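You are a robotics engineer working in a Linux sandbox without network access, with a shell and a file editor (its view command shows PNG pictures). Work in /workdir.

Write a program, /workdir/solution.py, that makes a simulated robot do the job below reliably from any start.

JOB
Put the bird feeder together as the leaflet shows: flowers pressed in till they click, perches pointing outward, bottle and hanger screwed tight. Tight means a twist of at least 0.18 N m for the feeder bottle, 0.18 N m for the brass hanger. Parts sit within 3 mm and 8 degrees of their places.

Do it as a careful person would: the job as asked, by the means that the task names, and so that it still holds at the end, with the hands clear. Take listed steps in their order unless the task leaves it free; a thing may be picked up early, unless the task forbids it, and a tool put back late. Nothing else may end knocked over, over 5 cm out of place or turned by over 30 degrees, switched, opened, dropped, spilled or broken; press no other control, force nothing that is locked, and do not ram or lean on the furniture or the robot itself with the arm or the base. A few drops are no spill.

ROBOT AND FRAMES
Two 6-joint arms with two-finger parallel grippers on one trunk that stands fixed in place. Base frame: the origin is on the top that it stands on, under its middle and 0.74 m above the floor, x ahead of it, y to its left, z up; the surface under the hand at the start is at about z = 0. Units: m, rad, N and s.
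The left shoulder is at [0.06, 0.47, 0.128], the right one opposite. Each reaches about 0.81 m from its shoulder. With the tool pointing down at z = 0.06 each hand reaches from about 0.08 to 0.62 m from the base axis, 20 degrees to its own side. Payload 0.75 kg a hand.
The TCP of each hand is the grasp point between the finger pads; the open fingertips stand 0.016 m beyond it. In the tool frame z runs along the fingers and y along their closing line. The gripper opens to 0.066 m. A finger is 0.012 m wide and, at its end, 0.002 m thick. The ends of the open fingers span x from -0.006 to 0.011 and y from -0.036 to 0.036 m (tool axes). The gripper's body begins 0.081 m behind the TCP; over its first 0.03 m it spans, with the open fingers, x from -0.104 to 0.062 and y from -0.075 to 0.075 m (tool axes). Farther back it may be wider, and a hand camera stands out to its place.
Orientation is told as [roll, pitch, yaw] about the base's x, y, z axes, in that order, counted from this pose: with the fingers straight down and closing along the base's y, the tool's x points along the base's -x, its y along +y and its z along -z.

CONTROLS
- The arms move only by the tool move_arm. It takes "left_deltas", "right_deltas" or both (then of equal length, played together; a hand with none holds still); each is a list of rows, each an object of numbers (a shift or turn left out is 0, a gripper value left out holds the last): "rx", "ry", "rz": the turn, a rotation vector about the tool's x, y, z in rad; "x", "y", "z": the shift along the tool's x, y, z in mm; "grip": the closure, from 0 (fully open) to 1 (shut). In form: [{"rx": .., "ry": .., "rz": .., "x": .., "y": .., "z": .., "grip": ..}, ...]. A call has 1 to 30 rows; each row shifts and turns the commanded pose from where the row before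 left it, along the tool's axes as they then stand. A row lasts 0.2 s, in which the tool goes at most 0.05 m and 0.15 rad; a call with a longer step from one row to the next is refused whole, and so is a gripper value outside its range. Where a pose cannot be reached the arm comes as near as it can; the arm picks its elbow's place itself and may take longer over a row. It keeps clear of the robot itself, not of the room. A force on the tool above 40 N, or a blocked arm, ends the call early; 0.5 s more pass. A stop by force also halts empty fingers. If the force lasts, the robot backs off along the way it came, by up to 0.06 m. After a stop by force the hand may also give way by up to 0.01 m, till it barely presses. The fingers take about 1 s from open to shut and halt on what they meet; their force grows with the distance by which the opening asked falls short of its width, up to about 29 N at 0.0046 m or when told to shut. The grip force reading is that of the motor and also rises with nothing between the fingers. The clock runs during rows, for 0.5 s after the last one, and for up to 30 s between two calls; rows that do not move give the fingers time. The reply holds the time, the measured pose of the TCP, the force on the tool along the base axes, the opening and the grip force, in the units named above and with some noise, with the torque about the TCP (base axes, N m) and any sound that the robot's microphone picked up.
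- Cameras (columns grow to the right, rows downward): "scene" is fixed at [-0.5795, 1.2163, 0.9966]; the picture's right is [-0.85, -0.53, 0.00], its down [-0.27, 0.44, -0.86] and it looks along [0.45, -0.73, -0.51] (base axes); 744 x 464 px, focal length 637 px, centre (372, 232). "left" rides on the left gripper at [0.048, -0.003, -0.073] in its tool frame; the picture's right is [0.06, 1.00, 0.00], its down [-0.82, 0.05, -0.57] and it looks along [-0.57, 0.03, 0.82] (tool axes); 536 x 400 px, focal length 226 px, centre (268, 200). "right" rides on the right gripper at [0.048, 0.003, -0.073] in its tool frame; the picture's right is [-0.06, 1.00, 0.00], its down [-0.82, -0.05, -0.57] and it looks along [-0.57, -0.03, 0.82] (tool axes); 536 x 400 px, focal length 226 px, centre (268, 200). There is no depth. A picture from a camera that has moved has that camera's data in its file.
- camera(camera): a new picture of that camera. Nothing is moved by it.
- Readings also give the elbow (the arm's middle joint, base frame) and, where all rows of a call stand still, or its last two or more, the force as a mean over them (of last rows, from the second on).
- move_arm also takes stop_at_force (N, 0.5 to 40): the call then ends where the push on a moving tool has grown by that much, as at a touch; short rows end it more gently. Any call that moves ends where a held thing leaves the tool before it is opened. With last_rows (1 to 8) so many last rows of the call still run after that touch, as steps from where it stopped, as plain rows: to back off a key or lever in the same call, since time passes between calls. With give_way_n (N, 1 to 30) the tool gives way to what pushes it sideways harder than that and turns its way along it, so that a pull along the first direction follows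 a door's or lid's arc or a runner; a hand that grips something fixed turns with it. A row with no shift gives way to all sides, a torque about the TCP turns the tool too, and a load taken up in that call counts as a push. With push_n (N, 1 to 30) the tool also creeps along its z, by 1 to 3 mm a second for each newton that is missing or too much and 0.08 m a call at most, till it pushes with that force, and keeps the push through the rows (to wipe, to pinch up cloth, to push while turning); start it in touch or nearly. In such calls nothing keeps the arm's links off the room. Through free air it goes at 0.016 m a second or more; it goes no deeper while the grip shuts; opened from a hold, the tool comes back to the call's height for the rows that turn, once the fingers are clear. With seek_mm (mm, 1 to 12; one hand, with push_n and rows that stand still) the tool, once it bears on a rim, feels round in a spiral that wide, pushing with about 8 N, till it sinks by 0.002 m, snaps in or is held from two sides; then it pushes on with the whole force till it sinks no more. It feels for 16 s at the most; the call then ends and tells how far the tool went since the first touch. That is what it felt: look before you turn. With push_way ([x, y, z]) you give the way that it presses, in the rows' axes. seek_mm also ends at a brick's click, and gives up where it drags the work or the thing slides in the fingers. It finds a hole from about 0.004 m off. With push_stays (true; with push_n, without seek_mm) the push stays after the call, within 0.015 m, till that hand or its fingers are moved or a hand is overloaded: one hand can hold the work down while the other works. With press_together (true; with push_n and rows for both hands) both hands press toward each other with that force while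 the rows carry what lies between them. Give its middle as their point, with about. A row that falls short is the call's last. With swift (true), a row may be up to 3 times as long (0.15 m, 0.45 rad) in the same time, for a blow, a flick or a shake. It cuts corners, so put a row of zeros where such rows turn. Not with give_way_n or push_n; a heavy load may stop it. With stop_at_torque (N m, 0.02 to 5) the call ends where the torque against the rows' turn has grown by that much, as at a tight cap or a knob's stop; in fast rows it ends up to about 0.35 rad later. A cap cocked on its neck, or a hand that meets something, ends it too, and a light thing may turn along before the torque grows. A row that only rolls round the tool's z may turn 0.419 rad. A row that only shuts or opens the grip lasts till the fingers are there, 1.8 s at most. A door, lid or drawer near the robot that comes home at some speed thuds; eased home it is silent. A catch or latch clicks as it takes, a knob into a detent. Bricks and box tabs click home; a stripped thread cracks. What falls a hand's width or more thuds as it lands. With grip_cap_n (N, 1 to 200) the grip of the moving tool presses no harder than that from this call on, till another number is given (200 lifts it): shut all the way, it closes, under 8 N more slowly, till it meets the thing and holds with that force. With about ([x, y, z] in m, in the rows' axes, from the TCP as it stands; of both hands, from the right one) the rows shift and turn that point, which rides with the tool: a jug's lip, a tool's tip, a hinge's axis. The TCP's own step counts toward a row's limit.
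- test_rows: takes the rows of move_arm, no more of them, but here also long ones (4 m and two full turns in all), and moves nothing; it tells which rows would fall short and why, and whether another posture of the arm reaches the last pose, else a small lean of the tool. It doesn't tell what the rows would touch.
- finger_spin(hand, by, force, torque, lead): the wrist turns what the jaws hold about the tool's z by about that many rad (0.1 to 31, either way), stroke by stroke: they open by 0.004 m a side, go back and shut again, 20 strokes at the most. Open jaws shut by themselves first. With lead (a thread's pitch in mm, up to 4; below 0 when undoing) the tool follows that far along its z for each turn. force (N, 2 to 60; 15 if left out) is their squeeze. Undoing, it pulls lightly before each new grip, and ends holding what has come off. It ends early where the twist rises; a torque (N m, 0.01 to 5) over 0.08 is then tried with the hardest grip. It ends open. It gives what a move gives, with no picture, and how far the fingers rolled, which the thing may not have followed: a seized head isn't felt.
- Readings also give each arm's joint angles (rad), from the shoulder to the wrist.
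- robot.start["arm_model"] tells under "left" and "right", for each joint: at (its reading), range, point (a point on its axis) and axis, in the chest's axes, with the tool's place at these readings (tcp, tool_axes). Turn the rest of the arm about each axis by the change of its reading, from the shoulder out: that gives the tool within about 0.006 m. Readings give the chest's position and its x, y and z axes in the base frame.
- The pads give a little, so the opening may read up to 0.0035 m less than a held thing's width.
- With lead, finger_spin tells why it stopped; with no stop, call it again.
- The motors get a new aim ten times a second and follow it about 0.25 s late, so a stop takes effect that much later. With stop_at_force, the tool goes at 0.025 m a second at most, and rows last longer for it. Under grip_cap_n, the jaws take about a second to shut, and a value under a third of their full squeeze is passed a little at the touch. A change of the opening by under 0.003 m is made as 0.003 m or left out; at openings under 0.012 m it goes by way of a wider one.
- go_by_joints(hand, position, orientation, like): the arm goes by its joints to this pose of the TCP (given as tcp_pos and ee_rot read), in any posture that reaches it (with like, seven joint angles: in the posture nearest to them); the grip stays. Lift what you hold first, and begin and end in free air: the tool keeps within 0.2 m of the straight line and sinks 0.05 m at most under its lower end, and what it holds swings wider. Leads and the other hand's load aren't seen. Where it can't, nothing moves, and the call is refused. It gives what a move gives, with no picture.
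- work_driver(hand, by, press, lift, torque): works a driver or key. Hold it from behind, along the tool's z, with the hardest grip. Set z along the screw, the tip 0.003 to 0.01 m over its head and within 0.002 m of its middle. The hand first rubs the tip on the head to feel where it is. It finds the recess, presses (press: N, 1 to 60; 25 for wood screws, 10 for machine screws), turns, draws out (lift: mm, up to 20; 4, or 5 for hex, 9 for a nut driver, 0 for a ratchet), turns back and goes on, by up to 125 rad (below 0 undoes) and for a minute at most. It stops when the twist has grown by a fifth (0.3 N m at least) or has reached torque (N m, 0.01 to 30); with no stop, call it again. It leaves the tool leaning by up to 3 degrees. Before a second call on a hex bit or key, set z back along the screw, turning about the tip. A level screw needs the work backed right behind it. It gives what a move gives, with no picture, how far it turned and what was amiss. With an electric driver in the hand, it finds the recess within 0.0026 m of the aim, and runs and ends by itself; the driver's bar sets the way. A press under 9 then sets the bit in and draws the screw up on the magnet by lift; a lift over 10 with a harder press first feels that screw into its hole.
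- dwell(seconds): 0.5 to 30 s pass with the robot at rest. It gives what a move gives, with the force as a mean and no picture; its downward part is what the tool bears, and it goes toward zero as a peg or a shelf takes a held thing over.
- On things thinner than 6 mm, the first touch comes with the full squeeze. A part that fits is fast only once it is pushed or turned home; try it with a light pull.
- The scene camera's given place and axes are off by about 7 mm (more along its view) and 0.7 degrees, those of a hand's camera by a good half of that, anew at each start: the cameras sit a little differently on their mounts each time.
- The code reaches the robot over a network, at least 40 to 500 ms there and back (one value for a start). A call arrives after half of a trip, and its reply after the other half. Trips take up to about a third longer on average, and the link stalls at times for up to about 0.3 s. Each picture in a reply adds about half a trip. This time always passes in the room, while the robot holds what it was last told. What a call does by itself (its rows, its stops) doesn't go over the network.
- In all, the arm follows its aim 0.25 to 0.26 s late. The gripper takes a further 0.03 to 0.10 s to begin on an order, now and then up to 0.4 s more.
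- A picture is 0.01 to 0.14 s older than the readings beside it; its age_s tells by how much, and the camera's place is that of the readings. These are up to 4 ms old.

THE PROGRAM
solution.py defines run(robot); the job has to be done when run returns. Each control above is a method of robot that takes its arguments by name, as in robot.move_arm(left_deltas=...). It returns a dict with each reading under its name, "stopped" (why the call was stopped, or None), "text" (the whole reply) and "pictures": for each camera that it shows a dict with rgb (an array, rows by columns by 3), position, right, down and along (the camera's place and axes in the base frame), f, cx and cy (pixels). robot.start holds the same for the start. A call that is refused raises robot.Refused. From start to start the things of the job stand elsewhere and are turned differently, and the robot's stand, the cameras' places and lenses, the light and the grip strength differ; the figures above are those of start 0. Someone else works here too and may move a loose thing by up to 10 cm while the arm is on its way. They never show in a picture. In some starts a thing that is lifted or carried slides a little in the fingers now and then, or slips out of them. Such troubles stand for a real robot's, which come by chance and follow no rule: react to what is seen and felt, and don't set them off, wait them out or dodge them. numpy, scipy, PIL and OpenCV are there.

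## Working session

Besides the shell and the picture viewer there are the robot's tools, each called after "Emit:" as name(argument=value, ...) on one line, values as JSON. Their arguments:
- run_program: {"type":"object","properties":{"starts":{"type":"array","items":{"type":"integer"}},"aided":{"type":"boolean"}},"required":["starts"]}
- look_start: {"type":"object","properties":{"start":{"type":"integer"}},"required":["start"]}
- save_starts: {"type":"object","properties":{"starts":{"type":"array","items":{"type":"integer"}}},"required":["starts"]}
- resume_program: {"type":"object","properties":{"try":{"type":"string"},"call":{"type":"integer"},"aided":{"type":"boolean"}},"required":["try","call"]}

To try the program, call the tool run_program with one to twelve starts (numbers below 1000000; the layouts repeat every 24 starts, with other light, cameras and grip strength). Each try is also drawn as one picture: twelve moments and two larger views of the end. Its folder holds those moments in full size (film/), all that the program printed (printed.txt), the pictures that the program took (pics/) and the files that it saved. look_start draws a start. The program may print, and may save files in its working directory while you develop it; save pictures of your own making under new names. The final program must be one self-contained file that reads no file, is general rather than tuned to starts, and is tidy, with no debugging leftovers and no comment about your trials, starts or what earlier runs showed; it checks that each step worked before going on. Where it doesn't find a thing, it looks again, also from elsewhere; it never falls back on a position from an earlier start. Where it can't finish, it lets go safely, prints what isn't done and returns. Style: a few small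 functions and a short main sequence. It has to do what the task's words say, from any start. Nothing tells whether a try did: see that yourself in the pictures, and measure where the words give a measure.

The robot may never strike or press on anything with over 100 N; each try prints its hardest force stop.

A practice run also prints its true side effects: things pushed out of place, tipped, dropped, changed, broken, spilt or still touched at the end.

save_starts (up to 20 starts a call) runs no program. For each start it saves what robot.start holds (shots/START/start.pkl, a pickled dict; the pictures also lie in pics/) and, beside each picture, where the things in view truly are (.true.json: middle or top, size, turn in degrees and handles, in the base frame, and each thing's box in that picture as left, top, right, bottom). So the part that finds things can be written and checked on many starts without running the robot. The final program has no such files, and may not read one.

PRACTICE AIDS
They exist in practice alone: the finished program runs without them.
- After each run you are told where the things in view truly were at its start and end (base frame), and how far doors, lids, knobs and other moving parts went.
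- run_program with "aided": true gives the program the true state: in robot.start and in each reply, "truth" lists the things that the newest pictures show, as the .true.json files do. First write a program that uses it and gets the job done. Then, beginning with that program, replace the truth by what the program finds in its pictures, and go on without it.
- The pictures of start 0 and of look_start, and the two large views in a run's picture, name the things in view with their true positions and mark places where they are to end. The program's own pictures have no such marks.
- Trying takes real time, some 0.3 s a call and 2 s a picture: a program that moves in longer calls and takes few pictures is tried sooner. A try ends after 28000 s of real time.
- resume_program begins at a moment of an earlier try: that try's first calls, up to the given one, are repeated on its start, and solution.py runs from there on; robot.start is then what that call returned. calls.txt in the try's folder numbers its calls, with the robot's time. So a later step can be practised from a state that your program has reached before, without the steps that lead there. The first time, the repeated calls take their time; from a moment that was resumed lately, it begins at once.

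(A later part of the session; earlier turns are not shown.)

```bash
cd /workdir; cat src/i_fit.py src/j_job.py
```

```text
# ---------------------------------------------------------------- putting parts on the dish

NEAR_BY = pose(MM * np.array([(0, 0, 0), (0, 0, 0), (1.2, 0, 0), (-0.6, 1, 0), (-0.6, -1, 0)]))
PITCH = {BOTTLE: 3 * MM, HANGER: 1.25 * MM}
STARTED = {BOTTLE: 7 * MM, HANGER: 4 * MM}      # how far from its seat it is after its first turn
CLUTCH = {BOTTLE: 20, HANGER: 200}              # a squeeze that slips before the thread strips
ROLL = {BOTTLE: 1.06, HANGER: 0.3}              # the turn between two readings of the twist
STROKE = 2.8            # the wrist rolls between plus and minus this angle
TIGHT = 0.26            # the twist to reach: 0.18 N m, the wrist's own friction and a margin
SEATED = (1.5 * MM, 1.5 * MM, 4 * MM, 2 * DEG, 2 * DEG, 4 * DEG)


def lower(world, arm, seat, inside=np.inf):
    """Let the held part sink toward its seat; gives the height over it at which it is held up.

    It is stirred where that is more than `inside`.
    """
    for radius in (0, 4 * MM, 6 * MM):
        if radius:
            arm.stir(radius)
        height = arm.sink((arm.tool @ arm.held.T - world.dish.T @ seat)[2, 3])
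        say('lower', (inv(world.dish.T @ seat) @ arm.tool @ arm.held.T)[:3, 3] * 1000, arm.reply[arm.name + '_ft_force'], radius)
        if height < inside or not arm.aim_known:
            break
    return height


def height_over(world, arm, seat, leeway=3.5 * MM):
    """How far a picture shows the held part to be above its seat; endless if it is not over it."""
    if dish := world.see_dish(see_held(arm)):
        world.dish.T = dish.T
    off = inv(world.dish.T @ seat) @ arm.held.part.T
    say('over', off[:3, 3] * 1000, rotvec(off) / DEG)
    return off[2, 3] if arm.held.seen and norm(off[:2, 3]) < leeway else np.inf


def press(arm, over, forces):
    """Bear down harder and harder, keeping over a tool pose; True once something has clicked."""
    for force in forces:
        if "snap" not in arm.heard:
            arm.bear(force, over)
            say('bear', force, (arm.tool - over)[:3, 3] @ (over @ turned(Y, np.pi))[:3, :3] * 1000, arm.reply[arm.name + '_ft_force'])
    arm.bear(0)
    return "snap" in arm.heard


def press_on_top(world, seat, forces):
    """Press a part that stands on the dish home with the fingertips; True if it clicks."""
    arm, T, _ = reach_for(world, [(world.dish.T @ seat)[:3, 3]])
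    arm.heard = ""
    arm.settle(raised(T, 0.012), tries=3)
    held_up = arm.sink(0.022) > 2 * MM
    say('on top', arm.name, round(180 - tilt(T) / DEG), (arm.tool - T)[:3, 3] * 1000, held_up)
    clicked = press(arm, T, forces if held_up else ())
    arm.glide(arm.tool @ BACKED_OFF)
    return clicked


def press_in(world, arm, seat):
    """Press the held flower into its port till it clicks, if need be from above after letting go."""
    arm.heard = ""
    for near in NEAR_BY:
        line_up(world, arm, seat @ near, 0.014)
        height = lower(world, arm, seat, 7.2 * MM)
        if height < 7.5 * MM or "snap" in arm.heard:
            break
        arm.glide(raised(arm.tool, 0.012))
    else:
        raise Setback("the flower does not find its port")
    if press(arm, world.dish.T @ seat @ inv(arm.held.T), (14, 19, 24)):
        return
    if min(height_over(world, arm, seat, 6 * MM), height) < 5.5 * MM:
        release(arm)
        if press_on_top(world, seat, (16, 23, 30)):
            return
    raise Setback("the flower does not click in")


def set_in(world, arm, seat, rim, enough, aside=0.0):
    """Set the held part into or over its mate, whose rim it meets at a height above its seat."""
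    for near in NEAR_BY:
        line_up(world, arm, seat @ near, rim + 0.005, aside)
        if lower(world, arm, seat, enough) < rim - 0.005:
            arm.bear(0)
            if height_over(world, arm, seat) < enough:
                return
        arm.glide(raised(world.dish.T @ seat, rim + 0.008) @ inv(arm.held.T), 0.006)
    raise Setback(f"the {arm.held.part.kind.name} does not go down to its seat")


def slip_on(world, arm, seat):
    """Slip the held seal over the neck. If it sticks there, push it down with both fingertips."""
    set_in(world, arm, seat, 0.019, 0.014)
    release(arm)
    for _ in range(3):
        offset = seat_offset(world, arm.picture(), SEAL, seat)
        if offset is not None and offset[2] < 2.5 * MM:
            return
        arm.grip(0.038)
        arm.roll(arm.aim[5] - np.copysign(np.pi / 2, arm.aim[5]))
        down = over_axis(world, arm, 0.05)
        arm.glide(raised(down, 0.028))
        arm.settle(raised(down, 0.028), tries=3)
        arm.sink(0.028)
        st(arm, 'on seal')
        arm.bear(14, down)
        st(arm, 'on seal')
        arm.bear(0)
        arm.glide(raised(down, 0.035))
        arm.grip(WIDEST)


def hangs_on(world, picture, lift):
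    """Whether a picture shows that the feeder has come up with the part that was lifted off it."""
    picture = picture.without([part.body for part in world.loose])
    fit = Fit(picture, DISH, raised(world.dish.T, lift / 2), ANYWHERE, 18, riders=world.fitted)
    say('hangs on', (fit.T - world.dish.T)[:3, 3] * 1000, round(fit.quality, 2))
    return fit.quality > 0.3 and (fit.T - world.dish.T)[2, 3] > lift / 4


def start_thread(world, arm, seat, aside=0.0):
    """Set the held part on its thread and give it a first turn about its own axis."""
    kind = arm.held.part.kind
    seat = raised(seat, -STARTED[kind])
    seat = seat @ turned(Z, arm.inverse(world.dish.T @ seat @ inv(arm.held.T))[0][5] + STROKE)
    for nth, near in enumerate([*NEAR_BY, *NEAR_BY[:2]]):
        line_up(world, arm, seat @ near, 0.015, aside)
        if tilt(arm.tool) < 172 * DEG:
            break
        lower(world, arm, seat)
        arm.bear(8)
        part, start, before = arm.tool @ arm.held.T, arm.aim, arm.tool[2, 3]
        st(arm, 'borne')
        say('borne height', (part - world.dish.T @ seat)[2, 3] * 1000)
        if nth < 4 and (part - world.dish.T @ seat)[2, 3] > STARTED[kind] + PITCH[kind] + 0.7 * MM:
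            arm.glide(raised(arm.tool, 0.012), 0.003)       # on the thread's tip it might keel over
            continue
        turns = turned(Z, -np.linspace(0, STROKE - arm.aim[5], 41)[1:])
        aims = start + arm.inverse(part @ turns @ inv(arm.held.T))[0] - arm.q
        arm.play(aims)
        st(arm, 'first turn')
        sunk, twist = before - arm.tool[2, 3], arm.twist
        down = height_over(world, arm, seat) < 0.008 or sunk > 0.6 * PITCH[kind]
        upright = arm.held.seen and tilt(arm.held.part.T) < 12 * DEG
        led = 0.6 * PITCH[kind] < sunk < PITCH[kind] + 2 * MM
        if twist > 0.2 or not (led or (down and upright)):
            arm.play([*aims[::-1], start])
            arm.glide(raised(arm.tool, 0.012), 0.003)
            if not hangs_on(world, see_held(arm), 0.012):
                if upright:
                    continue
                break
            arm.play([*np.linspace(arm.aim, start, 7)[1:], *aims])
        arm.bear(0)
        return
    raise Setback(f"the thread of the {kind.name} does not take")


def over_axis(world, arm, height):
    """The upright tool pose at a height on the feeder's axis, with the wrist rolled as it is."""
    q = arm.inverse(world.dish.T @ pose(height * Z) @ DOWN)[0]
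    return arm.forward(np.r_[q[:5], np.clip(arm.q[5], -STROKE, STROKE)])


def regrip(world, arm, kind, height):
    """Centre the open hand on the feeder's axis, roll the wrist back and grip the part's flats."""
    watch_dish(world, arm.picture())
    goal = over_axis(world, arm, height)
    if arm.miss(goal) > 0.012:
        arm.settle(raised(goal, (arm.tool - goal)[2, 3]), tries=3)
    arm.glide(goal, 0.008)
    arm.settle(goal, tries=3)
    say('regrip miss', (inv(goal) @ arm.tool)[:3, 3] * 1000)
    if arm.miss(goal) > 0.005:
        raise Setback(f"the hand cannot be centred on the {kind.name}")
    on_flats = arm.inverse(world.feeder()[-1].T @ kind.grasps[0].T)[0][5] - arm.offset[5]
    arm.roll(-STROKE + (on_flats + STROKE) % (45 * DEG) * (kind is HANGER))
    arm.grip(0, CLUTCH[kind])
    st(arm, 'regripped')
    if not arm.aim_known or abs(arm.opening - kind.grasps[0].width) > 0.005:
        raise Setback(f"the {kind.name} was not gripped as meant")


def turn_to(arm, angle):
    """Roll the wrist with what it grips; gives the twist against that."""
    width = arm.opening
    arm.roll(angle)
    st(arm, 'stroke')
    if not arm.aim_known or arm.opening < width - 3 * MM:
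        raise Setback("the fingers slipped off in turning")
    return arm.twist


def stroke(arm, step):
    """Turn the gripped part forward while bearing down on it; False once it resists."""
    arm.bear(10)
    end = STROKE - 0.3
    angles = np.linspace(arm.aim[5], end, round((end - arm.aim[5]) / step) + 1)[1:]
    return all(turn_to(arm, angle) < 0.17 for angle in angles)


def tighten(arm):
    """Turn on by small steps till it is tight; gives the mean twist of the last two readings."""
    twists = [arm.twist] * 2
    for nth in range(12):
        if np.mean(twists[-2:]) > TIGHT + 0.06 * (nth == 0):
            break
        step = max(TIGHT + 0.14 - arm.twist, 0.05) * min(0.1 + 0.05 * nth, 0.4)
        twists.append(turn_to(arm, min(arm.aim[5] + step, 2.9)))
    return np.mean(twists[-2:])


def screw_tight(world, kind, height):
    """Screw the last part down to the height of its seat, stroke by stroke, and tighten it."""
    def grip_height():
        return (world.fitted[-1][1] @ grasp.T)[2, 3] + 2.5 * MM    # the fingers creep down

    grasp = kind.grasps[0]
    arm = min(world.arms, key=lambda arm: norm(world.dish.place - arm.base[:3, 3])
              + 0.05 * arm.miss(over_axis(world, arm, grip_height())))
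    arm.grip(grasp.opening)
    travel(world, arm, over_axis(world, arm, grip_height() + 0.04))
    try:
        for _ in range(12):
            regrip(world, arm, kind, grip_height())
            T, start = world.fitted[-1][1], arm.aim[5]
            free = stroke(arm, ROLL[kind])
            twist = 0 if free else tighten(arm)
            turn = arm.aim[5] - start
            sunk = min(turn / (2 * np.pi) * PITCH[kind] if free else np.inf, T[2, 3] - height)
            world.fitted[-1] = kind, raised(T @ turned(Z, -turn), -sunk)
            arm.bear(0)
            if twist > TIGHT:
                print(f"The {kind.name} is tight, at a twist of {twist:.2f} N m.")
                return
            arm.grip(grasp.opening)
    finally:
        release(arm, grasp.opening)
    raise Trouble(f"the {kind.name} does not get tight")


def seat_offset(world, picture, kind, seat):
    """How far a picture shows a fitted part to be beside and above its seat; None if unclear."""
    dish = world.see_dish(picture)
    if not dish:
        return None
    world.dish.T, T = dish.T, dish.T @ seat
    picture = picture.without([part.body for part in world.feeder()
                               if kind is PERCH and part.kind in (BOTTLE, MOAT)])
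    fit = Fit(picture, kind, T, SEATED, 8, T)
    colour = colour_within(picture, kind, T)
    say('in place', kind.name, (inv(T) @ fit.T)[:3, 3] * 1000, rotvec(inv(T) @ fit.T) / DEG, round(fit.quality, 2), round(fit.support), 'colour', len(colour) and colour.mean().round(2), 'dish', round(dish.quality, 2))
    if fit.quality > 0.35 and fit.support > 15:
        return np.maximum((fit.T - T)[:3, 3], (-1, -1, 0))
    return np.full(3, np.inf) if len(colour) > 50 and colour.mean() < 0.25 else None


def review(world, picture, entry):
    """Count a fitted part as loose again if pictures from several sides speak against it.

    A perch neither clicks nor binds, so it must be seen on its seat. Gives its height over that.
    """
    kind, seat = entry
    against = 0
    for nth in range(6):
        if nth:
            picture = look_at(world, apply(world.dish.T @ seat, kind.centre), 0.2, nth - 1)
        offset = seat_offset(world, picture, kind, seat)
        if offset is not None and norm(offset) < 4 * MM:
            return offset[2]
        against += offset is not None
        if against == 4:
            break
    if kind is PERCH or against >= 2:
        world.fitted = [other for other in world.fitted if other is not entry]
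        world.loose.append(Part(kind, world.dish.T @ seat))
        raise Setback(f"a {kind.name} did not stay in its place")
    return 0


def check_perches(world):
    """Look at the perches, which only rest in their sockets, and push down any that sits high."""
    perches = [entry for entry in world.fitted if entry[0] is PERCH]
    picture = find_dish(world)
    high = [entry for entry in perches if review(world, picture, entry) > 0.9 * MM]
    for entry in high:
        with contextlib.suppress(Blocked):
            press_on_top(world, entry[1], [8])
        review(world, find_dish(world), entry)
# ---------------------------------------------------------------- the job

SEATS = {       # in the leaflet's order; threaded parts as they sit after their first turn
    FLOWER: raised(PORTS, 26.5 * MM),
    PERCH: SOCKETS @ pose((0.6 * MM, 0, 10.7 * MM)),
    SEAL: pose([25 * MM * Z]),
    BOTTLE: pose([(32.5 * MM + STARTED[BOTTLE]) * Z]),
    MOAT: pose([158.8 * MM * Z]),
    HANGER: pose((180 * MM + STARTED[HANGER]) * Z, np.outer(around(12), Z)),
}
FASTEN = {
    FLOWER: press_in,
    PERCH: functools.partial(set_in, rim=0.014, enough=0.0065),
    SEAL: slip_on,
    BOTTLE: start_thread,
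    MOAT: functools.partial(set_in, rim=0.031, enough=0.008, aside=0.042),
    HANGER: functools.partial(start_thread, aside=0.03),
}


def move(world, part, goals):
    """Move a part on the table toward one of some poses."""
    arm, T, _ = take(world, part, goals, False)
    put_down(world, arm, T)


def put_aside(world, part):
    if part := inspect(world, part):
        move(world, part, put_downs(world, part, [part.T]))


def position_dish(world):
    """Bring the dish to where both arms can work on it, clearing that place first."""
    for _ in range(10):
        world.site, in_the_way = choose_site(world)
        say('site', world.site * 1000, [p.kind.name for p in in_the_way])
        if in_the_way:
            put_aside(world, in_the_way[0])
            continue
        world.update([find_dish(world)])
        if norm((world.dish.place - world.site)[:2]) < 0.01:
            return
        move(world, world.dish, pose(world.site) @ turned(Z, around(12)))
    raise Setback("the dish could not be brought within reach")


def fetch(world, kind):
    """Take a part of a kind in a grip that serves to fit it; gives the arm and the seat."""
    taken = [T[:3, 3] for fitted, T in world.fitted if fitted is kind]
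    seats = np.array([T for T in SEATS[kind] if all(norm(T[:3, 3] - place) > 0.01 for place in taken)])
    for moves in range(6):
        part = find(world, kind)
        arm, T, goal = take(world, part, world.dish.T @ seats, True, moves)
        if goal is not None:
            return arm, inv(world.dish.T) @ T
        put_down(world, arm, T)
    raise Setback(f"the {kind.name} could not be got into the right grip")


def mount(world, kind):
    """Add one part of a kind to the feeder."""
    place = world.dish.place
    astray = norm((place - world.site)[:2]) > 0.025 or reaches(world, place).min() > 0.502
    if astray and world.lacks(BOTTLE):
        position_dish(world)
    arm, seat = fetch(world, kind)
    part = arm.held.part
    FASTEN[kind](world, arm, seat)
    if kind is HANGER:
        seat = seat @ turned(Z, np.arctan2(*(inv(world.dish.T @ seat) @ part.T)[1::-1, 0]))
    if arm.held:
        release(arm)
    world.loose.remove(part)
    world.fitted.append((kind, seat))
    review(world, arm.picture(), world.fitted[-1])
    print(f"{kind.name.capitalize()} {kind.count - world.lacks(kind)} of {kind.count} is on.")


def free_hands(world):
    """Put down what is held, as near as may be to where it was taken from."""
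    for j, arm in enumerate(world.arms):
        if held := arm.held:
            spots = np.concatenate([[held.origin], put_downs(world, held.part, [held.origin])])
            costs = effort(world, held.part, spots, [Grasp(inv(held.T), held.width, 0, False)])[..., j, 0]
            costs += 10 * norm((spots - held.origin)[:, :3, 3:], axis=1)
            i, s = np.unravel_index(costs.argmin(), costs.shape)
            say('free hands', i, s, costs[i, s], costs[0, 0], spots[i][:3, 3] * 1000)
            put_down(world, arm, spots[i] @ held.part.kind.spins[s])


def recover(world):
    """Free the hands, and find the dish and any part that has got lost."""
    free_hands(world)
    picture = find_dish(world)
    world.loose = [part for part in world.loose if part.support]
    world.update([picture])
    find_missing(world)


def persist(world, step, *args):
    """Do a step, with some more tries after setbacks."""
    world.mishaps = []
    for world.setbacks in range(10):
        world.attempt = []
        try:
            if world.setbacks and step is not survey:
                recover(world)
            return step(world, *args)
        except Setback as setback:
            print("Setback:", setback)
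            say('SETBACK', setback)
            world.mishaps += world.attempt
    raise Trouble("there were too many setbacks")


def assemble(world):
    """Add the parts in the leaflet's order, going back for any that has come off."""
    for _ in range(20):
        kind = next(filter(world.lacks, SEATS), None)
        if not kind:
            return
        checkpoint(kind.name + str(kind.count - world.lacks(kind)), world)
        persist(world, mount, kind)
        if kind in PITCH:
            world.slack = kind
            persist(world, screw_tight, kind, world.fitted[-1][1][2, 3] - STARTED[kind])
            world.slack = None
        if kind in (PERCH, BOTTLE, HANGER) and not world.lacks(kind):
            persist(world, check_perches)
    raise Trouble("parts keep coming off")


def left_undone(world):
    steps = [f"tightening the {world.slack.name}"] if world.slack else []
    steps += [f"fitting {world.lacks(kind)} x {kind.name}" for kind in SEATS if world.lacks(kind)]
    return ", ".join(steps) or "the last check of the perches"


def withdraw(world):
    """Let go safely and take both hands clear."""
    for _ in range(3):
        try:
            free_hands(world)
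            for arm in sorted(world.arms, key=lambda arm: arm.miss(arm.home), reverse=True):
                go(world, arm, arm.home)
            return
        except (Trouble, world.robot.Refused) as trouble:
            print("While withdrawing:", trouble)


def run(robot):
    world = World(robot)
    try:
        for arm in world.arms:
            arm.jump(arm.inverse(arm.home)[0])
        persist(world, survey)
        persist(world, position_dish)
        assemble(world)
        print("The feeder is put together.")
    except Exception as trouble:        # whatever stops the job, the hands let go safely
        print(f"Stopped: {trouble}. Not done: {left_undone(world)}.")
        say('TROUBLE', trouble, __import__('traceback').format_exc())
    withdraw(world)
```

```bash
cd /workdir; cat src/f_look.py; cat runs/034_start148/printed.txt; sed -n 395,430p runs/034_start148/calls.txt | cut -c1-200
```

```text
# ---------------------------------------------------------------- moving about and looking

SWEEP_SHIFTS = (0, 0.04, -0.04, 0.02)


def riding_points(arm):
    """Points on the hand and on what it holds, in the tool's axes."""
    points = hand_points(round(arm.opening / MM))
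    if arm.held:
        points = np.vstack([points, apply(arm.held.T, arm.held.part.kind.skin)])
    return points


def route(arm, relief, goal):
    """Joint path to a pose: up, across as low as is clear, and down."""
    start, points, routes = arm.tool, riding_points(arm), []
    for level in min(start[2, 3], goal[2, 3]) + np.arange(0, 0.4, 0.02):
        legs = []
        for T in (start, goal):
            rise = max(level - T[2, 3], 0)
            lifts = np.linspace(0, rise, int(rise / 0.025 + 1.99))
            stretch = STRETCH - np.minimum(0.3 * lifts, 0.013)  # a straight arm feels false forces
            q = arm.inverse(pose(np.outer(lifts, Z)) @ T, stretch)[0]
            legs.append(q.clip(LOWEST + arm.offset - 0.03, HIGHEST + arm.offset + 0.03))
        n = int(np.abs(legs[1][-1] - legs[0][-1]).max() / 0.03) + 2
        across = np.linspace(legs[0][-1], legs[1][-1], n)
        clearance = relief.arm_clearance(arm, across, points).min()
        pace = 3 if arm.held else 4
        routes.append((min(clearance, 0.02), -level,
                       np.vstack([legs[0][1:], across[pace:-1:pace], legs[1][::-1]])))
        if clearance > 0.02:
            break
    return max(routes, key=lambda route: route[:2])[2]


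def travel(world, arm, goal):
    """Take a hand to a pose in free air; an idle other hand in its way goes home first."""
    other = arm.other
    if not other.held and other.miss(other.home) > 0.05:
        go(world, other, other.home)
    go(world, arm, goal)


def go(world, arm, goal):
    relief = world.relief(10, arm.held and arm.held.part, post=False)
    for lift in (0.01, 0.03, 0.03):
        if not arm.aim_known or (arm.played > 250 and not arm.held):
            arm.jump(arm.inverse(raised(arm.tool, lift))[0])
        arm.trim *= 0.5
        path = route(arm, relief, goal)
        if arm.follow(path) and arm.miss(arm.forward(path[-1])) < 0.02:
            return
        arm.aim_known = False
    raise Setback(f"the {arm.name} arm is blocked on its way")


def viewpoints(world, arm, point, distance, headroom):
    """Free tool poses from which a point shows ahead of the fingers, with their joint angles."""
    leans = pose(turn=[(0, 0, 0)] + [(lean * np.cos(a), lean * np.sin(a), 0)
                                     for lean in (15 * DEG, 30 * DEG, 45 * DEG) for a in around(8)])
    turns = (leans[:, None] @ turned(Z, around(16)) @ DOWN).reshape(-1, 4, 4)
    sight = np.array([-np.sin(16 * DEG), 0, np.cos(16 * DEG)])
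    poses = pose(point) @ turns @ pose(-arm.mount[:3, 3] - distance * sight)
    q, room = arm.inverse(poses)
    slant = np.arccos(np.clip(-turns[:, 2, :3] @ sight, -1, 1))
    free = (room > 0.1) & (slant < 45 * DEG) & (np.abs(q[:, 3]) < 1.3)
    free[free] = world.relief(20).arm_clearance(arm, q[free], hand_points(66)) > headroom
    return poses[free], q[free], slant[free]


def look_at(world, point, distance, nth=0, slant=0):
    """A picture of a point, from the best place or from the nth of some other good ones."""
    choices = []
    for farther in (0, 0.05, 0.12):
        for arm in [arm for arm in world.arms if not arm.held]:
            for T, q, angle in zip(*viewpoints(world, arm, point, distance + farther, 0.03)):
                cost = 3 * abs(angle - slant) + 0.15 * np.abs(q - arm.q).sum() + 20 * farther
                choices.append((cost, arm, T))
    if not choices:
        raise Setback("there is no place to look from")
    choices.sort(key=lambda choice: choice[0])
    _, arm, T = choices[(11 * nth + 7 * world.setbacks) % len(choices)]
    arm.grip(WIDEST)
    travel(world, arm, T)
    return arm.picture()


def sweep(world, shift=0.0):
    """Pictures of the whole table from above."""
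    pictures = []
    for arm in world.arms:
        arm.grip(WIDEST)
        side = np.sign(arm.base[1, 3]) * (0.25 + shift)
        for x, pitch in ((0.06, 0), (0.19, 0), (0.32, 0), (0.4, 8), (0.42, 24)):
            travel(world, arm, pose((x + shift, side, 0.31), -pitch * DEG * Y) @ DOWN)
            pictures.append(arm.picture())
    return pictures


def calibrate(world, pictures):
    """Find joint offsets and camera mounts that make pictures agree on the dish; gives those."""
    def assume(x):
        for arm, values in zip(world.arms, x[:24].reshape(2, 12)):
            arm.offset, arm.mount = values[:6], arm.given_mount @ pose(values[6:9], values[9:])
        world.dish.T = pose(x[24:27], x[27] * Z)

    def errors(x, sightings):
        assume(x)
        rows = []
        for arm, reading, seen, weights in sightings:
            miss = inv(arm.forward(reading + arm.offset) @ arm.mount @ seen) @ world.dish.T
            row = weights @ np.r_[miss[:3, 3], rotvec(miss)]
            rows.append(row / (1 + row @ row / 25) ** 0.25)
        return np.concatenate(rows + [x / usual])

    usual = np.r_[([0.012, 0.008, 0.008, 0.05, 0.015, 0.07] + [0.003] * 3 + [0.005] * 3) * 2,
                  10, 10, 0.0005, 100]
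    blur = np.diag([0.15 * MM] * 3 + [0.0015] * 3) ** 2
    x = np.r_[np.zeros(24), world.dish.T[:3, 3], np.arctan2(*world.dish.T[1::-1, 0])]
    for reach in (24, 12, 8):
        sightings = []
        for picture in pictures:
            fit = Fit(picture, DISH, world.dish.T, ANYWHERE, reach, world.dish.T)
            if fit.quality > 0.45 and fit.support > 80:
                doubt = 0.3 * inv(fit.information + np.eye(6)) + blur
                sightings.append((picture.arm, picture.reading, picture.view @ fit.T,
                                  np.linalg.cholesky(inv(doubt)).T))
        x = least_squares(errors, x, args=(sightings,), x_scale=0.01, max_nfev=15).x
        assume(x)
        for picture in pictures:
            picture.place()
    fits = [Fit(picture, DISH, world.dish.T, ANYWHERE, 8, world.dish.T) for picture in pictures]
    return [fit.picture for fit in fits
            if fit.quality > 0.45 and norm((fit.T - world.dish.T)[:3, 3]) < 4 * MM]


def dish_views(world, arm, n):
    """Pictures of the dish from postures that differ as much as they can."""
    poses, q, _ = map(np.concatenate, zip(*[
        viewpoints(world, arm, world.dish.place, distance, 0.08) for distance in (0.2, 0.25, 0.3)]))
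    chosen = [np.argmin(norm(q - np.median(q, axis=0), axis=1))]
    while len(chosen) < n:
        chosen.append(norm((q[:, None] - q[chosen]) * (2, 1, 1, 1, 1.5, 0.5), axis=2).min(1).argmax())
    for i in sorted(chosen, key=lambda i: q[i, 5]):
        travel(world, arm, poses[i])
        yield arm.picture()


def survey(world):
    """Find the dish, calibrate both arms on it, and find all else."""
    world.dish = None
    pictures = sweep(world, SWEEP_SHIFTS[world.setbacks % len(SWEEP_SHIFTS)])
    fits = list(filter(None, [world.see_dish(picture) for picture in pictures]))
    if not fits:
        raise Setback("the dish is not to be seen")
    world.dish = Part(DISH, max(fits, key=lambda fit: fit.support).T)
    world.leaflet = find_leaflet(pictures)
    calibrate(world, pictures)
    views = [view for arm in world.arms for view in dish_views(world, arm, 7)]
    if len(set(views) - set(calibrate(world, pictures + views))) > 2:
        raise Setback("the pictures do not agree on where the dish is")
    world.leaflet = find_leaflet(pictures + views)
    world.holders = list(find_holders(pictures + views))
    world.update(pictures + views)
    world.update([look_at(world, choose_site(world)[0], 0.24, nth) for nth in range(2)])
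    find_missing(world)


def find_missing(world):
    """Look over the table again, from other places, if a part is not accounted for."""
    if len(world.loose) < sum(map(world.lacks, LOOSE)):
        world.update(sweep(world, SWEEP_SHIFTS[(world.setbacks + 1) % len(SWEEP_SHIFTS)]))


def find_dish(world):
    """Look for the dish where it was last seen, then from farther off, then everywhere."""
    def pictures():
        for nth, distance in enumerate((0.22, 0.3, 0.3) if world.lacks(BOTTLE) else (0.34,) * 3):
            yield look_at(world, world.dish.place, distance, nth)
        yield from sweep(world)

    for picture in pictures():
        if fit := world.see_dish(picture):
            world.dish.T = fit.T
            return picture
    raise Setback("the dish is not to be seen")


def inspect(world, part):
    """Find a loose part anew from close by; None if it is no longer near its place."""
    slants = (40 * DEG, 0) if part.kind is PERCH else (0,)
    for nth, farther in enumerate((0, 0.12, 0)):
        place, distance = part.place, 0.13 + 1.5 * part.kind.radius + farther
        part = world.renew([look_at(world, place, distance, nth, slant) for slant in slants], part) or part
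        if part in world.loose and not farther and norm(part.place - place) < 0.04:
            break
    return part if part in world.loose else None


def find(world, kind):
    """The loose part of a kind to take next, just seen from close by.

    Parts next to the dish come first, then those that lie awkwardly, while most seats are free.
    """
    for shift in SWEEP_SHIFTS:
        for _ in range(kind.count + 1):
            parts = [part for part in world.loose if part.kind is kind]
            if parts:
                part = min(parts, key=lambda part: (
                    norm(part.place - world.dish.place) > SITE_RADIUS + 0.04,
                    min(effort(world, part, part.T[None]).min(), 9) - 2 * (tilt(part.T) > 1)))
                if part := inspect(world, part):
                    return part
        find_dish(world)
        world.update(sweep(world, shift))
    raise Trouble(f"no {kind.name} is to be found")


Flower 1 of 4 is on.
Flower 2 of 4 is on.
Flower 3 of 4 is on.
Flower 4 of 4 is on.
Perch 1 of 4 is on.
Perch 2 of 4 is on.
Perch 3 of 4 is on.
Perch 4 of 4 is on.
Setback: a perch did not stay in its place
Stopped: no perch is to be found. Not done: fitting 1 x perch, fitting 1 x seal, fitting 1 x bottle, fitting 1 x moat, fitting 1 x hanger.
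calls 563 pics 154 t 1103.7 cpu 155 MB 324
395 758.5 s move_arm
396 759.5 s move_arm
397 759.5 s camera
398 760.8 s move_arm
399 762.8 s move_arm
400 762.8 s camera
401 765.5 s move_arm
402 766.4 s go_by_joints
403 768.2 s move_arm
404 768.3 s camera
405 772.0 s move_arm
406 772.0 s camera
407 778.7 s move_arm
408 783.1 s move_arm
409 783.2 s camera
410 787.3 s move_arm
411 787.3 s camera
412 790.6 s move_arm
413 790.6 s camera
414 796.2 s move_arm
415 796.2 s camera
416 800.6 s move_arm
417 800.7 s camera
418 807.7 s move_arm
419 807.8 s camera
420 815.1 s move_arm
421 815.1 s camera
422 821.4 s move_arm
423 821.4 s camera
424 825.8 s move_arm
425 825.9 s camera
426 830.8 s move_arm
427 830.9 s camera
428 834.1 s move_arm
429 834.2 s camera
430 839.8 s move_arm
```

```bash
cd /workdir; cat src/h_handle.py src/e_world.py
```

```text
# ---------------------------------------------------------------- picking and placing

SLID = (0.7 * MM, 1.5 * MM, 3 * MM, 0.5 * DEG, 0.5 * DEG, 3 * DEG)
SWUNG = (3 * MM, 1.5 * MM, 3 * MM, 2 * DEG, 10 * DEG, 3 * DEG)
WRENCHED = np.array([pose(PAD - slide * MM * Z, np.radians([0, swing, roll])) @ pose(-PAD)
                     for slide in (0, 7) for swing in (-30, 0, 30) for roll in (-25, 0, 25)])


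class Held:
    """A part in a hand, with its pose in the tool's axes and the opening at which it is held."""

    def __init__(self, part, T, width):
        self.part, self.T, self.width = part, T, width
        self.origin, self.seen = part.T, True


def pick(world, arm, part, grasp):
    """Grip a part on the table, after a last look at it."""
    arm.grip(grasp.opening)
    travel(world, arm, part.T @ grasp.T @ BACKED_OFF)
    planned, picture = part.place, arm.picture()
    fit = Fit(picture, part.kind, part.T, ON_TABLE, 18)
    seen = fit.quality > 0.5 or merit(fit, part.kind)
    if not seen or norm(apply(fit.T, part.kind.centre) - planned) > 0.012:
        world.renew([picture], part)
        raise Setback(f"the {part.kind.name} is not where it was")
    part.T = fit.T
    goal = part.T @ grasp.T
    if arm.glide(goal @ pose(-0.016 * Z), 0.008):
        arm.settle(goal @ pose(-0.016 * Z), 1.5 * MM, 2 * MM, 3)
    if arm.aim_known and arm.glide(goal, 0.005):
        arm.settle(goal, 2 * MM, 1.2 * MM, 2)
    in_hand = inv(arm.tool) @ part.T
    in_hand[1, 3] -= (in_hand @ grasp.T)[1, 3]
    if arm.aim_known and arm.miss(goal) < 0.007:
        arm.grip(0, part.kind.squeeze)
    say('pick', part.kind.name, arm.name, 'miss', (inv(goal) @ arm.tool)[:3, 3] * 1000, 'q', round(fit.quality, 2), 'open', arm.opening, arm.reply[arm.name + '_grasp_force'])
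    if not -0.004 < arm.opening - grasp.width < 0.003:
        release(arm, grasp.opening)
        raise Setback(f"the {part.kind.name} was not gripped as meant")
    arm.held = Held(part, in_hand, arm.opening)
    lift_off(world, arm)


def lift_off(world, arm):
    """Lift the held part. If it lies against something, it is first drawn away from that."""
    shifts = pose(np.vstack([np.zeros(3), 0.012 * turned(Z, around(16))[:, :3, 0]]))
    points = apply(shifts @ arm.tool, riding_points(arm))
    close = (world.relief(8, arm.held.part).under(points) > points[..., 2].clip(0) + 0.004).sum(1)
    say('close', close[0], close.min())
    if close[0] > 3 * close.min() + 6:
        arm.glide(raised(shifts[close.argmin()] @ arm.tool, 0.002), 0.003)
        arm.held.origin = shifts[close.argmin()] @ arm.held.origin
    arm.glide(raised(arm.tool, 0.015), 0.005)


def release(arm, opening=None):
    """Open the fingers and draw them back."""
    arm.held = None
    arm.grip(opening or min(arm.opening + 2 * GAP, WIDEST))
    arm.glide(arm.tool @ BACKED_OFF)


def see_held(arm):
    """A picture, from which the held part's pose in the fingers is renewed."""
    def fitted(T, spread):
        return Fit(picture, kind, picture.tool @ T, spread, 18, picture.tool @ pose(PAD))

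    held, picture = arm.held, arm.picture()
    kind = held.part.kind
    fit = slid = fitted(held.T, SLID)
    if slid.quality < 0.6 and kind is not FLOWER:       # a flower's swing does not show
        guesses = WRENCHED @ held.T if slid.quality < 0.3 else [held.T]
        swung = max((fitted(T, SWUNG) for T in guesses), key=lambda fit: fit.support)
        if swung.quality > 0.4 and swung.support > 1.13 * slid.support:
            fit = swung
    say('held', kind.name, (change := inv(pose(PAD)) @ inv(picture.tool) @ fit.T @ inv(held.T) @ pose(PAD))[:3, 3] * 1000, rotvec(change) / DEG, 'q', round(fit.quality, 2), round(slid.support), round(fit.support), 'open', arm.opening)
    held.seen = fit.quality > 0.27
    if held.seen:
        held.T = inv(picture.tool) @ fit.T
    held.part.T = picture.tool @ held.T
    return picture


def put_down(world, arm, T):
    """Stand the held part on the table at a pose."""
    part = arm.held.part
    travel(world, arm, raised(T, 0.02) @ inv(arm.held.T))
    see_held(arm)
    arm.glide(raised(T, 0.008) @ inv(arm.held.T), 0.006)
    arm.glide(raised(T, -0.002) @ inv(arm.held.T), 0.003)
    say('put', (inv(T) @ arm.tool @ arm.held.T)[:3, 3] * 1000, arm.reply[arm.name + '_ft_force'])
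    part.T = T
    release(arm)


def reach_for(world, places, shifts=np.zeros((1, 3)), merits=np.zeros(1)):
    """Hold the closed fingertips over the first of some places that they can get at.

    Gives the arm, the tool's pose at the touch and the best of some shifts to make from there.
    """
    for place in places:
        spot, mark = np.r_[place[:2], world.relief(2).under(place)], Part(SPOT, None)
        costs = (effort(world, mark, pose([spot])) + effort(world, mark, pose(spot + shifts))
                 - merits[:, None, None, None])
        if costs.min() < np.inf:
            break
    else:
        raise Blocked("the fingertips cannot get at a part")
    i, s, j, k = np.unravel_index(costs.argmin(), costs.shape)
    arm, T = world.arms[j], pose(spot) @ SPOT.spins[s] @ SPOT.grasps[k].T
    arm.grip(0)
    travel(world, arm, raised(T, 0.012))
    return arm, T, shifts[i]


def drag(world, part):
    """Draw a part that cannot be gripped toward open ground, under the closed fingertips."""
    ways = turned(Z, around(16))[:, :3, 0]
    room = world.relief(0, part).room(part.place + np.multiply.outer((0.02, 0.04, 0.06), ways))
    places = [part.place] + [apply(part.T, piece.mean(0)) for piece in part.kind.pieces[:4]]
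    arm, T, shift = reach_for(world, places, 0.06 * ways, 60 * np.minimum(room, 0.05).sum(0))
    arm.sink(T[2, 3] - 0.006)
    path = arm.inverse(pose(np.linspace(0, shift, 9)[1:] - 0.003 * Z) @ arm.tool)[0]
    arm.play(arm.aims(path))
    arm.glide(raised(arm.tool, 0.03))
    say('dragged', part.kind.name, T[:3, 3] * 1000, shift, arm.name)


def take(world, part, goals, fitting, moves=0):
    """Pick a part up for its next move toward some goals; gives what plan() does, less the grasp."""
    try:
        if sum(norm(T[:3, 3] - part.place) < 0.07 for T in world.mishaps) > 3:
            world.mishaps = []
            raise Blocked(f"the {part.kind.name} cannot be gripped where it lies")
        arm, grasp, T, goal = plan(world, part, goals, fitting, REGRASP * (1 + moves / 2))
    except Blocked:
        if part is not world.dish:
            drag(world, part)
        raise
    say('plan', part.kind.name, part.place * 1000, round(tilt(part.T) / DEG), arm.name, 'tilts', round(180 - tilt(part.T @ grasp.T) / DEG), round(180 - tilt(T @ grasp.T) / DEG), goal, T[:3, 3] * 1000)
    world.attempt = [part.T @ grasp.T]
    pick(world, arm, part, grasp)
    world.attempt = [T @ grasp.T]
    return arm, T, goal


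def watch_dish(world, picture):
    """Renew the dish's pose from a picture that must show it."""
    fit = world.see_dish(picture)
    if not fit:
        raise Setback("the dish is not where it was")
    say('dish', (inv(world.dish.T) @ fit.T)[:3, 3] * 1000, rotvec(inv(world.dish.T) @ fit.T) / DEG, round(fit.quality, 2), round(fit.support))
    world.dish.T = fit.T


def line_up(world, arm, seat, height, aside=0.0):
    """Hold the part at a height over its seat, after a look from a little higher and aside."""
    def goal():
        return world.dish.T @ raised(seat, height) @ inv(arm.held.T)

    for _ in range(3):
        toward_camera = goal()[:3, 0] * (1, 1, 0)
        travel(world, arm, pose(0.006 * Z - aside * toward_camera / norm(toward_camera)) @ goal())
        watch_dish(world, see_held(arm))
        if not arm.held.seen:
            break
        if arm.miss(goal()) < 0.015 + aside:
            arm.glide(goal(), 0.004 + aside / 8)
            arm.settle(goal(), 0.7 * MM)
            say('lined', (inv(goal() @ arm.held.T) @ arm.tool @ arm.held.T)[:3, 3] * 1000)
            return
    raise Setback(f"the {arm.held.part.kind.name} could not be lined up")


# ---------------------------------------------------------------- what is on the table

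ON_TABLE = (4 * MM, 4 * MM, 1.5 * MM, 2 * DEG, 2 * DEG, 8 * DEG)
STANDING = (6 * MM, 6 * MM, 1 * MM, 0.5 * DEG, 0.5 * DEG, 8 * DEG)
ANYWHERE = (10 * MM, 10 * MM, 10 * MM, 5 * DEG, 5 * DEG, 8 * DEG)
PEG = 12.5 * MM                         # a perch may hang this far over a board's edge
SITE_RADIUS = 0.125                     # the room that the finished feeder needs
POST = lathe((40, 0), (40, 600))
FEET = pose([(0.06, 0.47, 0), (0.06, -0.47, 0)])
ROBOT = [lathe((55, 0), (55, 45))] + copies(
    FEET, lathe((108, 0), (108, 22)), lathe((70, 0), (70, 170)), box((-210, 0), (-75, 75), (0, 75)))
GUARDED = copies(       # the arms refuse to come any nearer to their own feet
    FEET, lathe((90, 0), (90, 170)), box((-210, 0), (-110, 110), (0, 150)))
WRIST = [box((-22, 22), (-77, 77), (-108, -60)), box((-38, 63), (-22, 22), (-110, -72)),
         apply(pose((-0.097, 0, -0.089), 25 * DEG * Y), box((0, 60), (-27, 27), (-33, 0))),
         lathe((42, -240), (42, -100), n=8)]


def blade_edges(opening_mm):
    blades = [finger(side, opening_mm * MM)[0] for side in (1, -1)]
    return np.reshape([np.linspace(blade[:4], blade[4:], 14) for blade in blades], (-1, 3))


@functools.lru_cache(None)
def hand_points(opening_mm):
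    """Points on the hand's surface in the tool's axes."""
    (blade, root), (blade2, root2) = (finger(side, opening_mm * MM) for side in (1, -1))
    tips = skin([blade, blade2], 4 * MM)
    return np.vstack([blade_edges(opening_mm), tips[tips[:, 2] > 0.008],
                      skin([blade, blade2, root, root2], 13 * MM), skin(WRIST, 22 * MM)])


class Relief:
    """The height of everything on the table, on a millimetre grid, widened by a margin."""
    CORNER = np.array([-0.25, -0.85])

    def __init__(self, pieces, margin_mm):
        heights = np.zeros((1700, 1200), np.float32)
        for piece in sorted(pieces, key=lambda piece: piece[:, 2].max()):
            cells = np.round((piece[:, :2] - self.CORNER) / MM).astype(np.int32)
            cv2.fillConvexPoly(heights, cv2.convexHull(cells), float(piece[:, 2].max()))
        size = (2 * margin_mm + 1,) * 2
        self.heights = cv2.dilate(heights, cv2.getStructuringElement(cv2.MORPH_ELLIPSE, size))

    def cells(self, points):
        cells = ((points[..., :2] - self.CORNER) / MM + 0.5).astype(int)
        return cells[..., 1].clip(0, 1699), cells[..., 0].clip(0, 1199)

    def under(self, points):
        return self.heights[self.cells(points)]

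    def room(self, points):
        """Level distances of points from the nearest thing."""
        free = (self.heights == 0).astype(np.uint8)
        return cv2.distanceTransform(free, cv2.DIST_L2, 5)[self.cells(points)] * MM

    def clearance(self, points):
        return (points[..., 2] - self.under(points)).min(-1)

    def arm_clearance(self, arm, q, points):
        """How far the forearm and some points that ride with the tool stay above things.

        The farther a point is from the fingertips, the more headroom it is given.
        """
        elbow, wrist, tool = (arm.base @ T for T in chain(q))
        forearm = np.linspace(elbow[..., :3, 3], wrist[..., :3, 3], 9, axis=-2)[..., 3:, :]
        forearm = np.concatenate([forearm + 0.03 * (side - Z) for side in (X, -X, Y, -Y)], -2)
        riding = apply(tool, points) - np.outer(0.06 * np.maximum(0.01 - points[:, 2], 0), Z)
        return np.minimum(self.clearance(riding), self.clearance(forearm))


class Part:
    """A part's pose, with the support of the edges that gave it (0: a mere guess)."""

    def __init__(self, kind, T, support=0):
        self.kind, self.T, self.support = kind, T, support
        self.votes = 0      # how much the colours in all pictures speak for it

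    @property
    def place(self):
        return apply(self.T, self.kind.centre)

    @property
    def body(self):
        return self.kind.pieces, self.T


def colour_within(picture, kind, T):
    """How well each pixel where a part should show has the part's colour."""
    return picture.colour(kind.colour)[picture.silhouette(kind.pieces, T) > picture.hidden]


def merit(fit, kind):
    """How strongly colour and edges speak for a fit; 0 if they do not."""
    colour = colour_within(fit.picture, kind, fit.T)
    if fit.quality < kind.clarity or not len(colour) or colour.mean() < 1 - 0.7 * fit.quality:
        return 0
    return max((colour - 0.4).sum() * fit.quality, 0)


def slide_onto(picture, kind, T, votes):
    """Shift a pose level with the table to where its silhouette collects the most votes."""
    mask = picture.silhouette(kind.pieces, T)
    x, y, w, h = cv2.boundingRect(mask)
    if min(w, h) < 3:
        return 0, T
    slack = int(0.5 * max(w, h))
    window = cv2.getRectSubPix(votes, (w + 2 * slack, h + 2 * slack),
                               (x + (w - 1) / 2, y + (h - 1) / 2))
    scores = cv2.matchTemplate(window, mask[y:y + h, x:x + w].astype(np.float32), cv2.TM_CCORR)
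    _, score, _, best = cv2.minMaxLoc(scores)
    centre = apply(T, kind.centre)
    pixel = picture.project(centre)[0] + best - slack
    return score, pose(picture.on_level(pixel, centre[2]) - centre) @ T


def recognise(picture, kind, place, floor=0, spread=ON_TABLE, likely=None):
    """The best fit of a part that lies near a place; a likely pose is given a head start."""
    votes = (2 * picture.colour(kind.colour) - 1) * (picture.hidden == 0)
    guesses = []
    for rest in kind.rests:
        poses = raised(kind.grounded(kind.headings(rest, 48 if kind is DISH else 24), place), floor)
        slid = [slide_onto(picture, kind, T, votes) for T in poses]
        slid.sort(key=lambda guess: -guess[0])
        opposite = [guess for guess in slid[2:] if norm(rotvec(inv(slid[0][1]) @ guess[1])) > 2.5]
        guesses += slid[:2] + opposite[:1]
    guesses = [T for score, T in sorted(guesses, key=lambda guess: -guess[0])[:6] if score > 0]
    if likely is not None and norm(apply(likely, kind.centre) - place) < kind.radius:
        guesses.append(likely)
    fits = []
    for T in guesses:
        size = kind.radius * picture.f / picture.project(kind.centre, T)[1]
        fit = Fit(picture, kind, T, spread, max(size / 4, 5))
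        fit.merit = merit(fit, kind) * (1.12 if T is likely else 1)
        fits += [fit] if fit.merit else []
    return max(fits, key=lambda fit: fit.merit, default=None)


def blobs(picture, kind):
    """Places on the table where a patch of a part's colour and rough size shows."""
    mask = ((picture.colour(kind.colour) > 0.5) > picture.hidden).astype(np.uint8)
    mask = cv2.morphologyEx(mask, cv2.MORPH_CLOSE, np.ones((3, 3)))
    n, labels, stats, middles = cv2.connectedComponentsWithStats(mask)
    for label in range(1, n):
        place = picture.on_level(middles[label], 0.015)
        scale = picture.project(place)[1] / picture.f / kind.radius
        if (0.2 < stats[label, cv2.CC_STAT_AREA] * scale ** 2 < 9
                and 0 < place[0] < 0.75 and abs(place[1]) < 0.68):
            brightness = np.median(picture.colour("brightness")[labels == label])
            if kind.brightness[0] < brightness < kind.brightness[1]:
                yield place


def dish_guesses(picture):
    """Rough poses at which the dish covers much red and little table, whatever is on it."""
    votes = (picture.colour("red") - picture.colour("table")) * (picture.hidden == 0)
    for place in blobs(picture, DISH):
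        for _ in range(2):
            poses = DISH.grounded(DISH.headings(UPRIGHT, 48), place)
            T = max((slide_onto(picture, DISH, T, votes) for T in poses), key=lambda guess: guess[0])[1]
            place = T[:3, 3]
        yield T


def find_holders(pictures):
    """The wooden boards, from a map of the table pieced together from pictures."""
    x, y = np.meshgrid(np.arange(0, 0.65, 0.003), np.arange(-0.65, 0.65, 0.003))
    points = np.dstack([x, y, np.full(x.shape, 0.017)])
    votes = np.zeros(x.shape)
    for picture in pictures:
        pixels = picture.project(points)[0]
        votes += (sample(picture.colour("wood"), pixels) - 0.4) * (sample(picture.hidden, pixels) == 0)
    wood = cv2.morphologyEx((votes > 0).astype(np.uint8), cv2.MORPH_CLOSE, np.ones((5, 5)))
    n, labels = cv2.connectedComponents(cv2.morphologyEx(wood, cv2.MORPH_OPEN, np.ones((11, 11))))
    for label in range(1, n):
        frame = cv2.minAreaRect(points[labels == label][:, :2].astype(np.float32))
        if 0.07 < min(frame[1]) and max(frame[1]) < 0.25:
            yield np.array([(x, y, z) for x, y in cv2.boxPoints(frame) for z in (0, 0.018)])


def find_leaflet(pictures):
    """The leaflet, which leans back from its lower edge, as a row of boxes."""
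    x, y, yaw = np.mgrid[0.35:0.8:0.01, -0.4:0.4:0.02, -0.5:0.51:0.07].reshape(3, -1)
    poses = pose(np.c_[x, y, 0 * x], np.outer(yaw, Z))
    across = np.linspace(-0.2, 0.2, 7)
    sheet = [(0.45 * up, side, 0.89 * up) for up in (0.008, 0.025, 0.06) for side in across]
    beside = [(-gap, side, 0) for gap in (0.008, 0.025) for side in across]
    beside += [(0.45 * up, side, 0.89 * up) for up in (0.008, 0.025, 0.06) for side in (-0.225, 0.225)]
    signs = np.r_[np.ones(len(sheet)), -np.ones(len(beside))]
    votes = np.zeros(len(poses))
    for picture in pictures:
        paper = (picture.colour("white") - picture.colour("table") + 1) * (picture.hidden == 0)
        paper = paper + picture.hidden - 1
        votes += sample(paper, picture.project(np.array(sheet + beside), poses)[0]) @ signs
    steps = [box((x - 15, 215), (-225, 225), (0, min(2 * x + 30, 280))) for x in range(0, 140, 15)]
    return copies([poses[votes.argmax()]], *steps)


class World:
    """The two arms and all that is known of the table."""

    def __init__(self, robot):
        self.robot = robot
        self.arms = [Arm(robot, "left"), Arm(robot, "right")]
        self.arms[0].other, self.arms[1].other = self.arms[::-1]
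        self.holders, self.leaflet = [], []
        self.dish = None
        self.site = None    # where the feeder is to be built
        self.loose = []     # parts on the table or in a hand
        self.fitted = []    # (kind, pose on the dish) of the parts that are in their places
        self.slack = None   # the kind of a fitted part that is not screwed tight yet
        self.setbacks = 0   # in the present step; each one makes the hands look from elsewhere
        self.attempt = []   # the tool pose at which the present try grips or sets down, if any
        self.mishaps = []   # such poses of the tries that failed, which plans then avoid

    def feeder(self):
        """The parts that are on the dish."""
        return [Part(kind, self.dish.T @ T) for kind, T in self.fitted]

    def relief(self, margin_mm, *leave_out, post=True):
        parts = list(self.loose)
        if self.dish and self.dish not in leave_out:
            parts += [self.dish] + self.feeder()
        pieces = ROBOT + GUARDED + [POST] * post + self.holders + self.leaflet
        for part in parts:
            if part not in leave_out:
                pieces += copies([part.T], *part.kind.pieces)
        return Relief(pieces, margin_mm)

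    def lacks(self, kind):
        """How many parts of a kind the feeder still lacks."""
        return kind.count - [fitted for fitted, _ in self.fitted].count(kind)

    def see_dish(self, picture):
        """Fit the dish and what is on it where it is thought to be, or else wherever it shows."""
        def refined(T):
            level = pose(T[:3, 3] * (1, 1, 0), np.arctan2(T[1, 0], T[0, 0]) * Z)
            reach = 24 if picture.eye[2, 3] < 0.16 else 12
            return Fit(picture, DISH, level, STANDING, reach, riders=self.fitted)

        picture = picture.without([part.body for part in self.loose])
        turns = [0] if self.lacks(BOTTLE) else np.arange(-30, 46, 15) * DEG   # screwing may turn it
        fits = [refined(self.dish.T @ turned(Z, turn)) for turn in turns if self.dish]
        if not self.dish:
            fits = [recognise(picture, DISH, place, spread=ANYWHERE) for place in blobs(picture, DISH)]
        elif all(fit.quality < 0.35 for fit in fits):
            fits += [refined(T @ quarter) for T in dish_guesses(picture) for quarter in turned(Z, around(4))]
        fits = [fit for fit in fits if fit and fit.quality > 0.3 and fit.support > 60]
        return max(fits, key=lambda fit: fit.support, default=None)

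    def track(self, picture, part):
        """Check a loose part against a picture: True if seen, False if gone, None if unclear."""
        kind = part.kind
        pixels, depth = picture.project(kind.skin, part.T)
        if depth.min() < 0.02 or picture.shows(pixels).mean() < 0.45:
            return None
        fit = Fit(picture, kind, part.T, ON_TABLE, max(0.007 * picture.f / depth.mean(), 5))
        if merit(fit, kind):
            if fit.support > 0.7 * part.support:
                part.T, part.support = fit.T, fit.support
            return True
        least = 0.45 if depth.mean() < 0.3 else 0.2     # small things fade with distance
        return False if colour_within(picture, kind, part.T).mean() < least else None

    def search(self, picture, kind, likely):
        """Fits of the parts of a kind that show in a picture and are not known yet."""
        known = self.loose + self.feeder() + ([self.dish] if kind is BOTTLE else [])
        if kind in (FLOWER, HANGER):    # these may lie inside the seal
            known = [part for part in known if part.kind is not SEAL]
        fixed = ROBOT + [POST] + self.leaflet
        picture = picture.without([part.body for part in known] + [(fixed, UPRIGHT)])
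        relief = Relief(self.holders + copies([self.dish.T], DISH.pieces[0]), 5)
        robot = Relief(ROBOT, 3)
        for place in blobs(picture, kind):
            top = float(relief.under(place))
            floors = {0, top, max(top - PEG, 0) if kind is PERCH else 0}
            for _ in range(kind.count):
                fits = [recognise(picture, kind, place, floor, likely=likely) for floor in floors]
                fits = [fit for fit in fits
                        if fit and fit.support > 15 and not robot.under(apply(fit.T, kind.centre))]
                if not fits:
                    break
                yield from fits
                picture = picture.without([(kind.pieces, max(fits, key=lambda fit: fit.merit).T)])

    def update(self, pictures, sought=None):
        """Bring the loose parts up to date with some pictures; gives the newly found ones."""
        held = [arm.held.part for arm in self.arms if arm.held]
        for picture in pictures:
            self.loose = [part for part in self.loose
                          if part in held or self.track(picture, part) is not False]
        known = list(self.loose)
        for kind in filter(self.lacks, LOOSE):
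            # From above, these two look much the same when reversed, so a known pose is preferred.
            likely = sought.T if sought and sought.kind is kind and kind in (PERCH, BOTTLE) else None
            fits = [fit for picture in pictures for fit in self.search(picture, kind, likely)]
            found = [Part(kind, fit.T, fit.support) for fit in fits]
            parts = [part for part in self.loose if part.kind is kind]
            for picture, part in itertools.product(pictures, parts + found):
                colour = colour_within(picture, kind, part.T)
                part.votes += (colour - 0.4).sum() / (len(colour) + 200)
            for new, _ in sorted(zip(found, fits), key=lambda both: -both[0].votes ** 3 * both[1].merit):
                rivals = [part for part in parts + found if norm(part.place - new.place) < kind.radius]
                if not any(part in parts or 0.65 * part.votes > abs(new.votes) for part in rivals):
                    parts.append(new)
            parts.sort(key=lambda part: (part not in held, -part.votes))
            self.loose = [part for part in self.loose if part.kind is not kind]
            self.loose += parts[:self.lacks(kind)]
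        return [part for part in self.loose if part not in known]

    def renew(self, pictures, part):
        """Forget a loose part and find it afresh in some pictures; None if it does not show."""
        self.loose = [other for other in self.loose if other is not part]
        found = [new for new in self.update(pictures, part) if new.kind is part.kind]
        return min(found, key=lambda new: norm(new.place - part.place), default=None)
```

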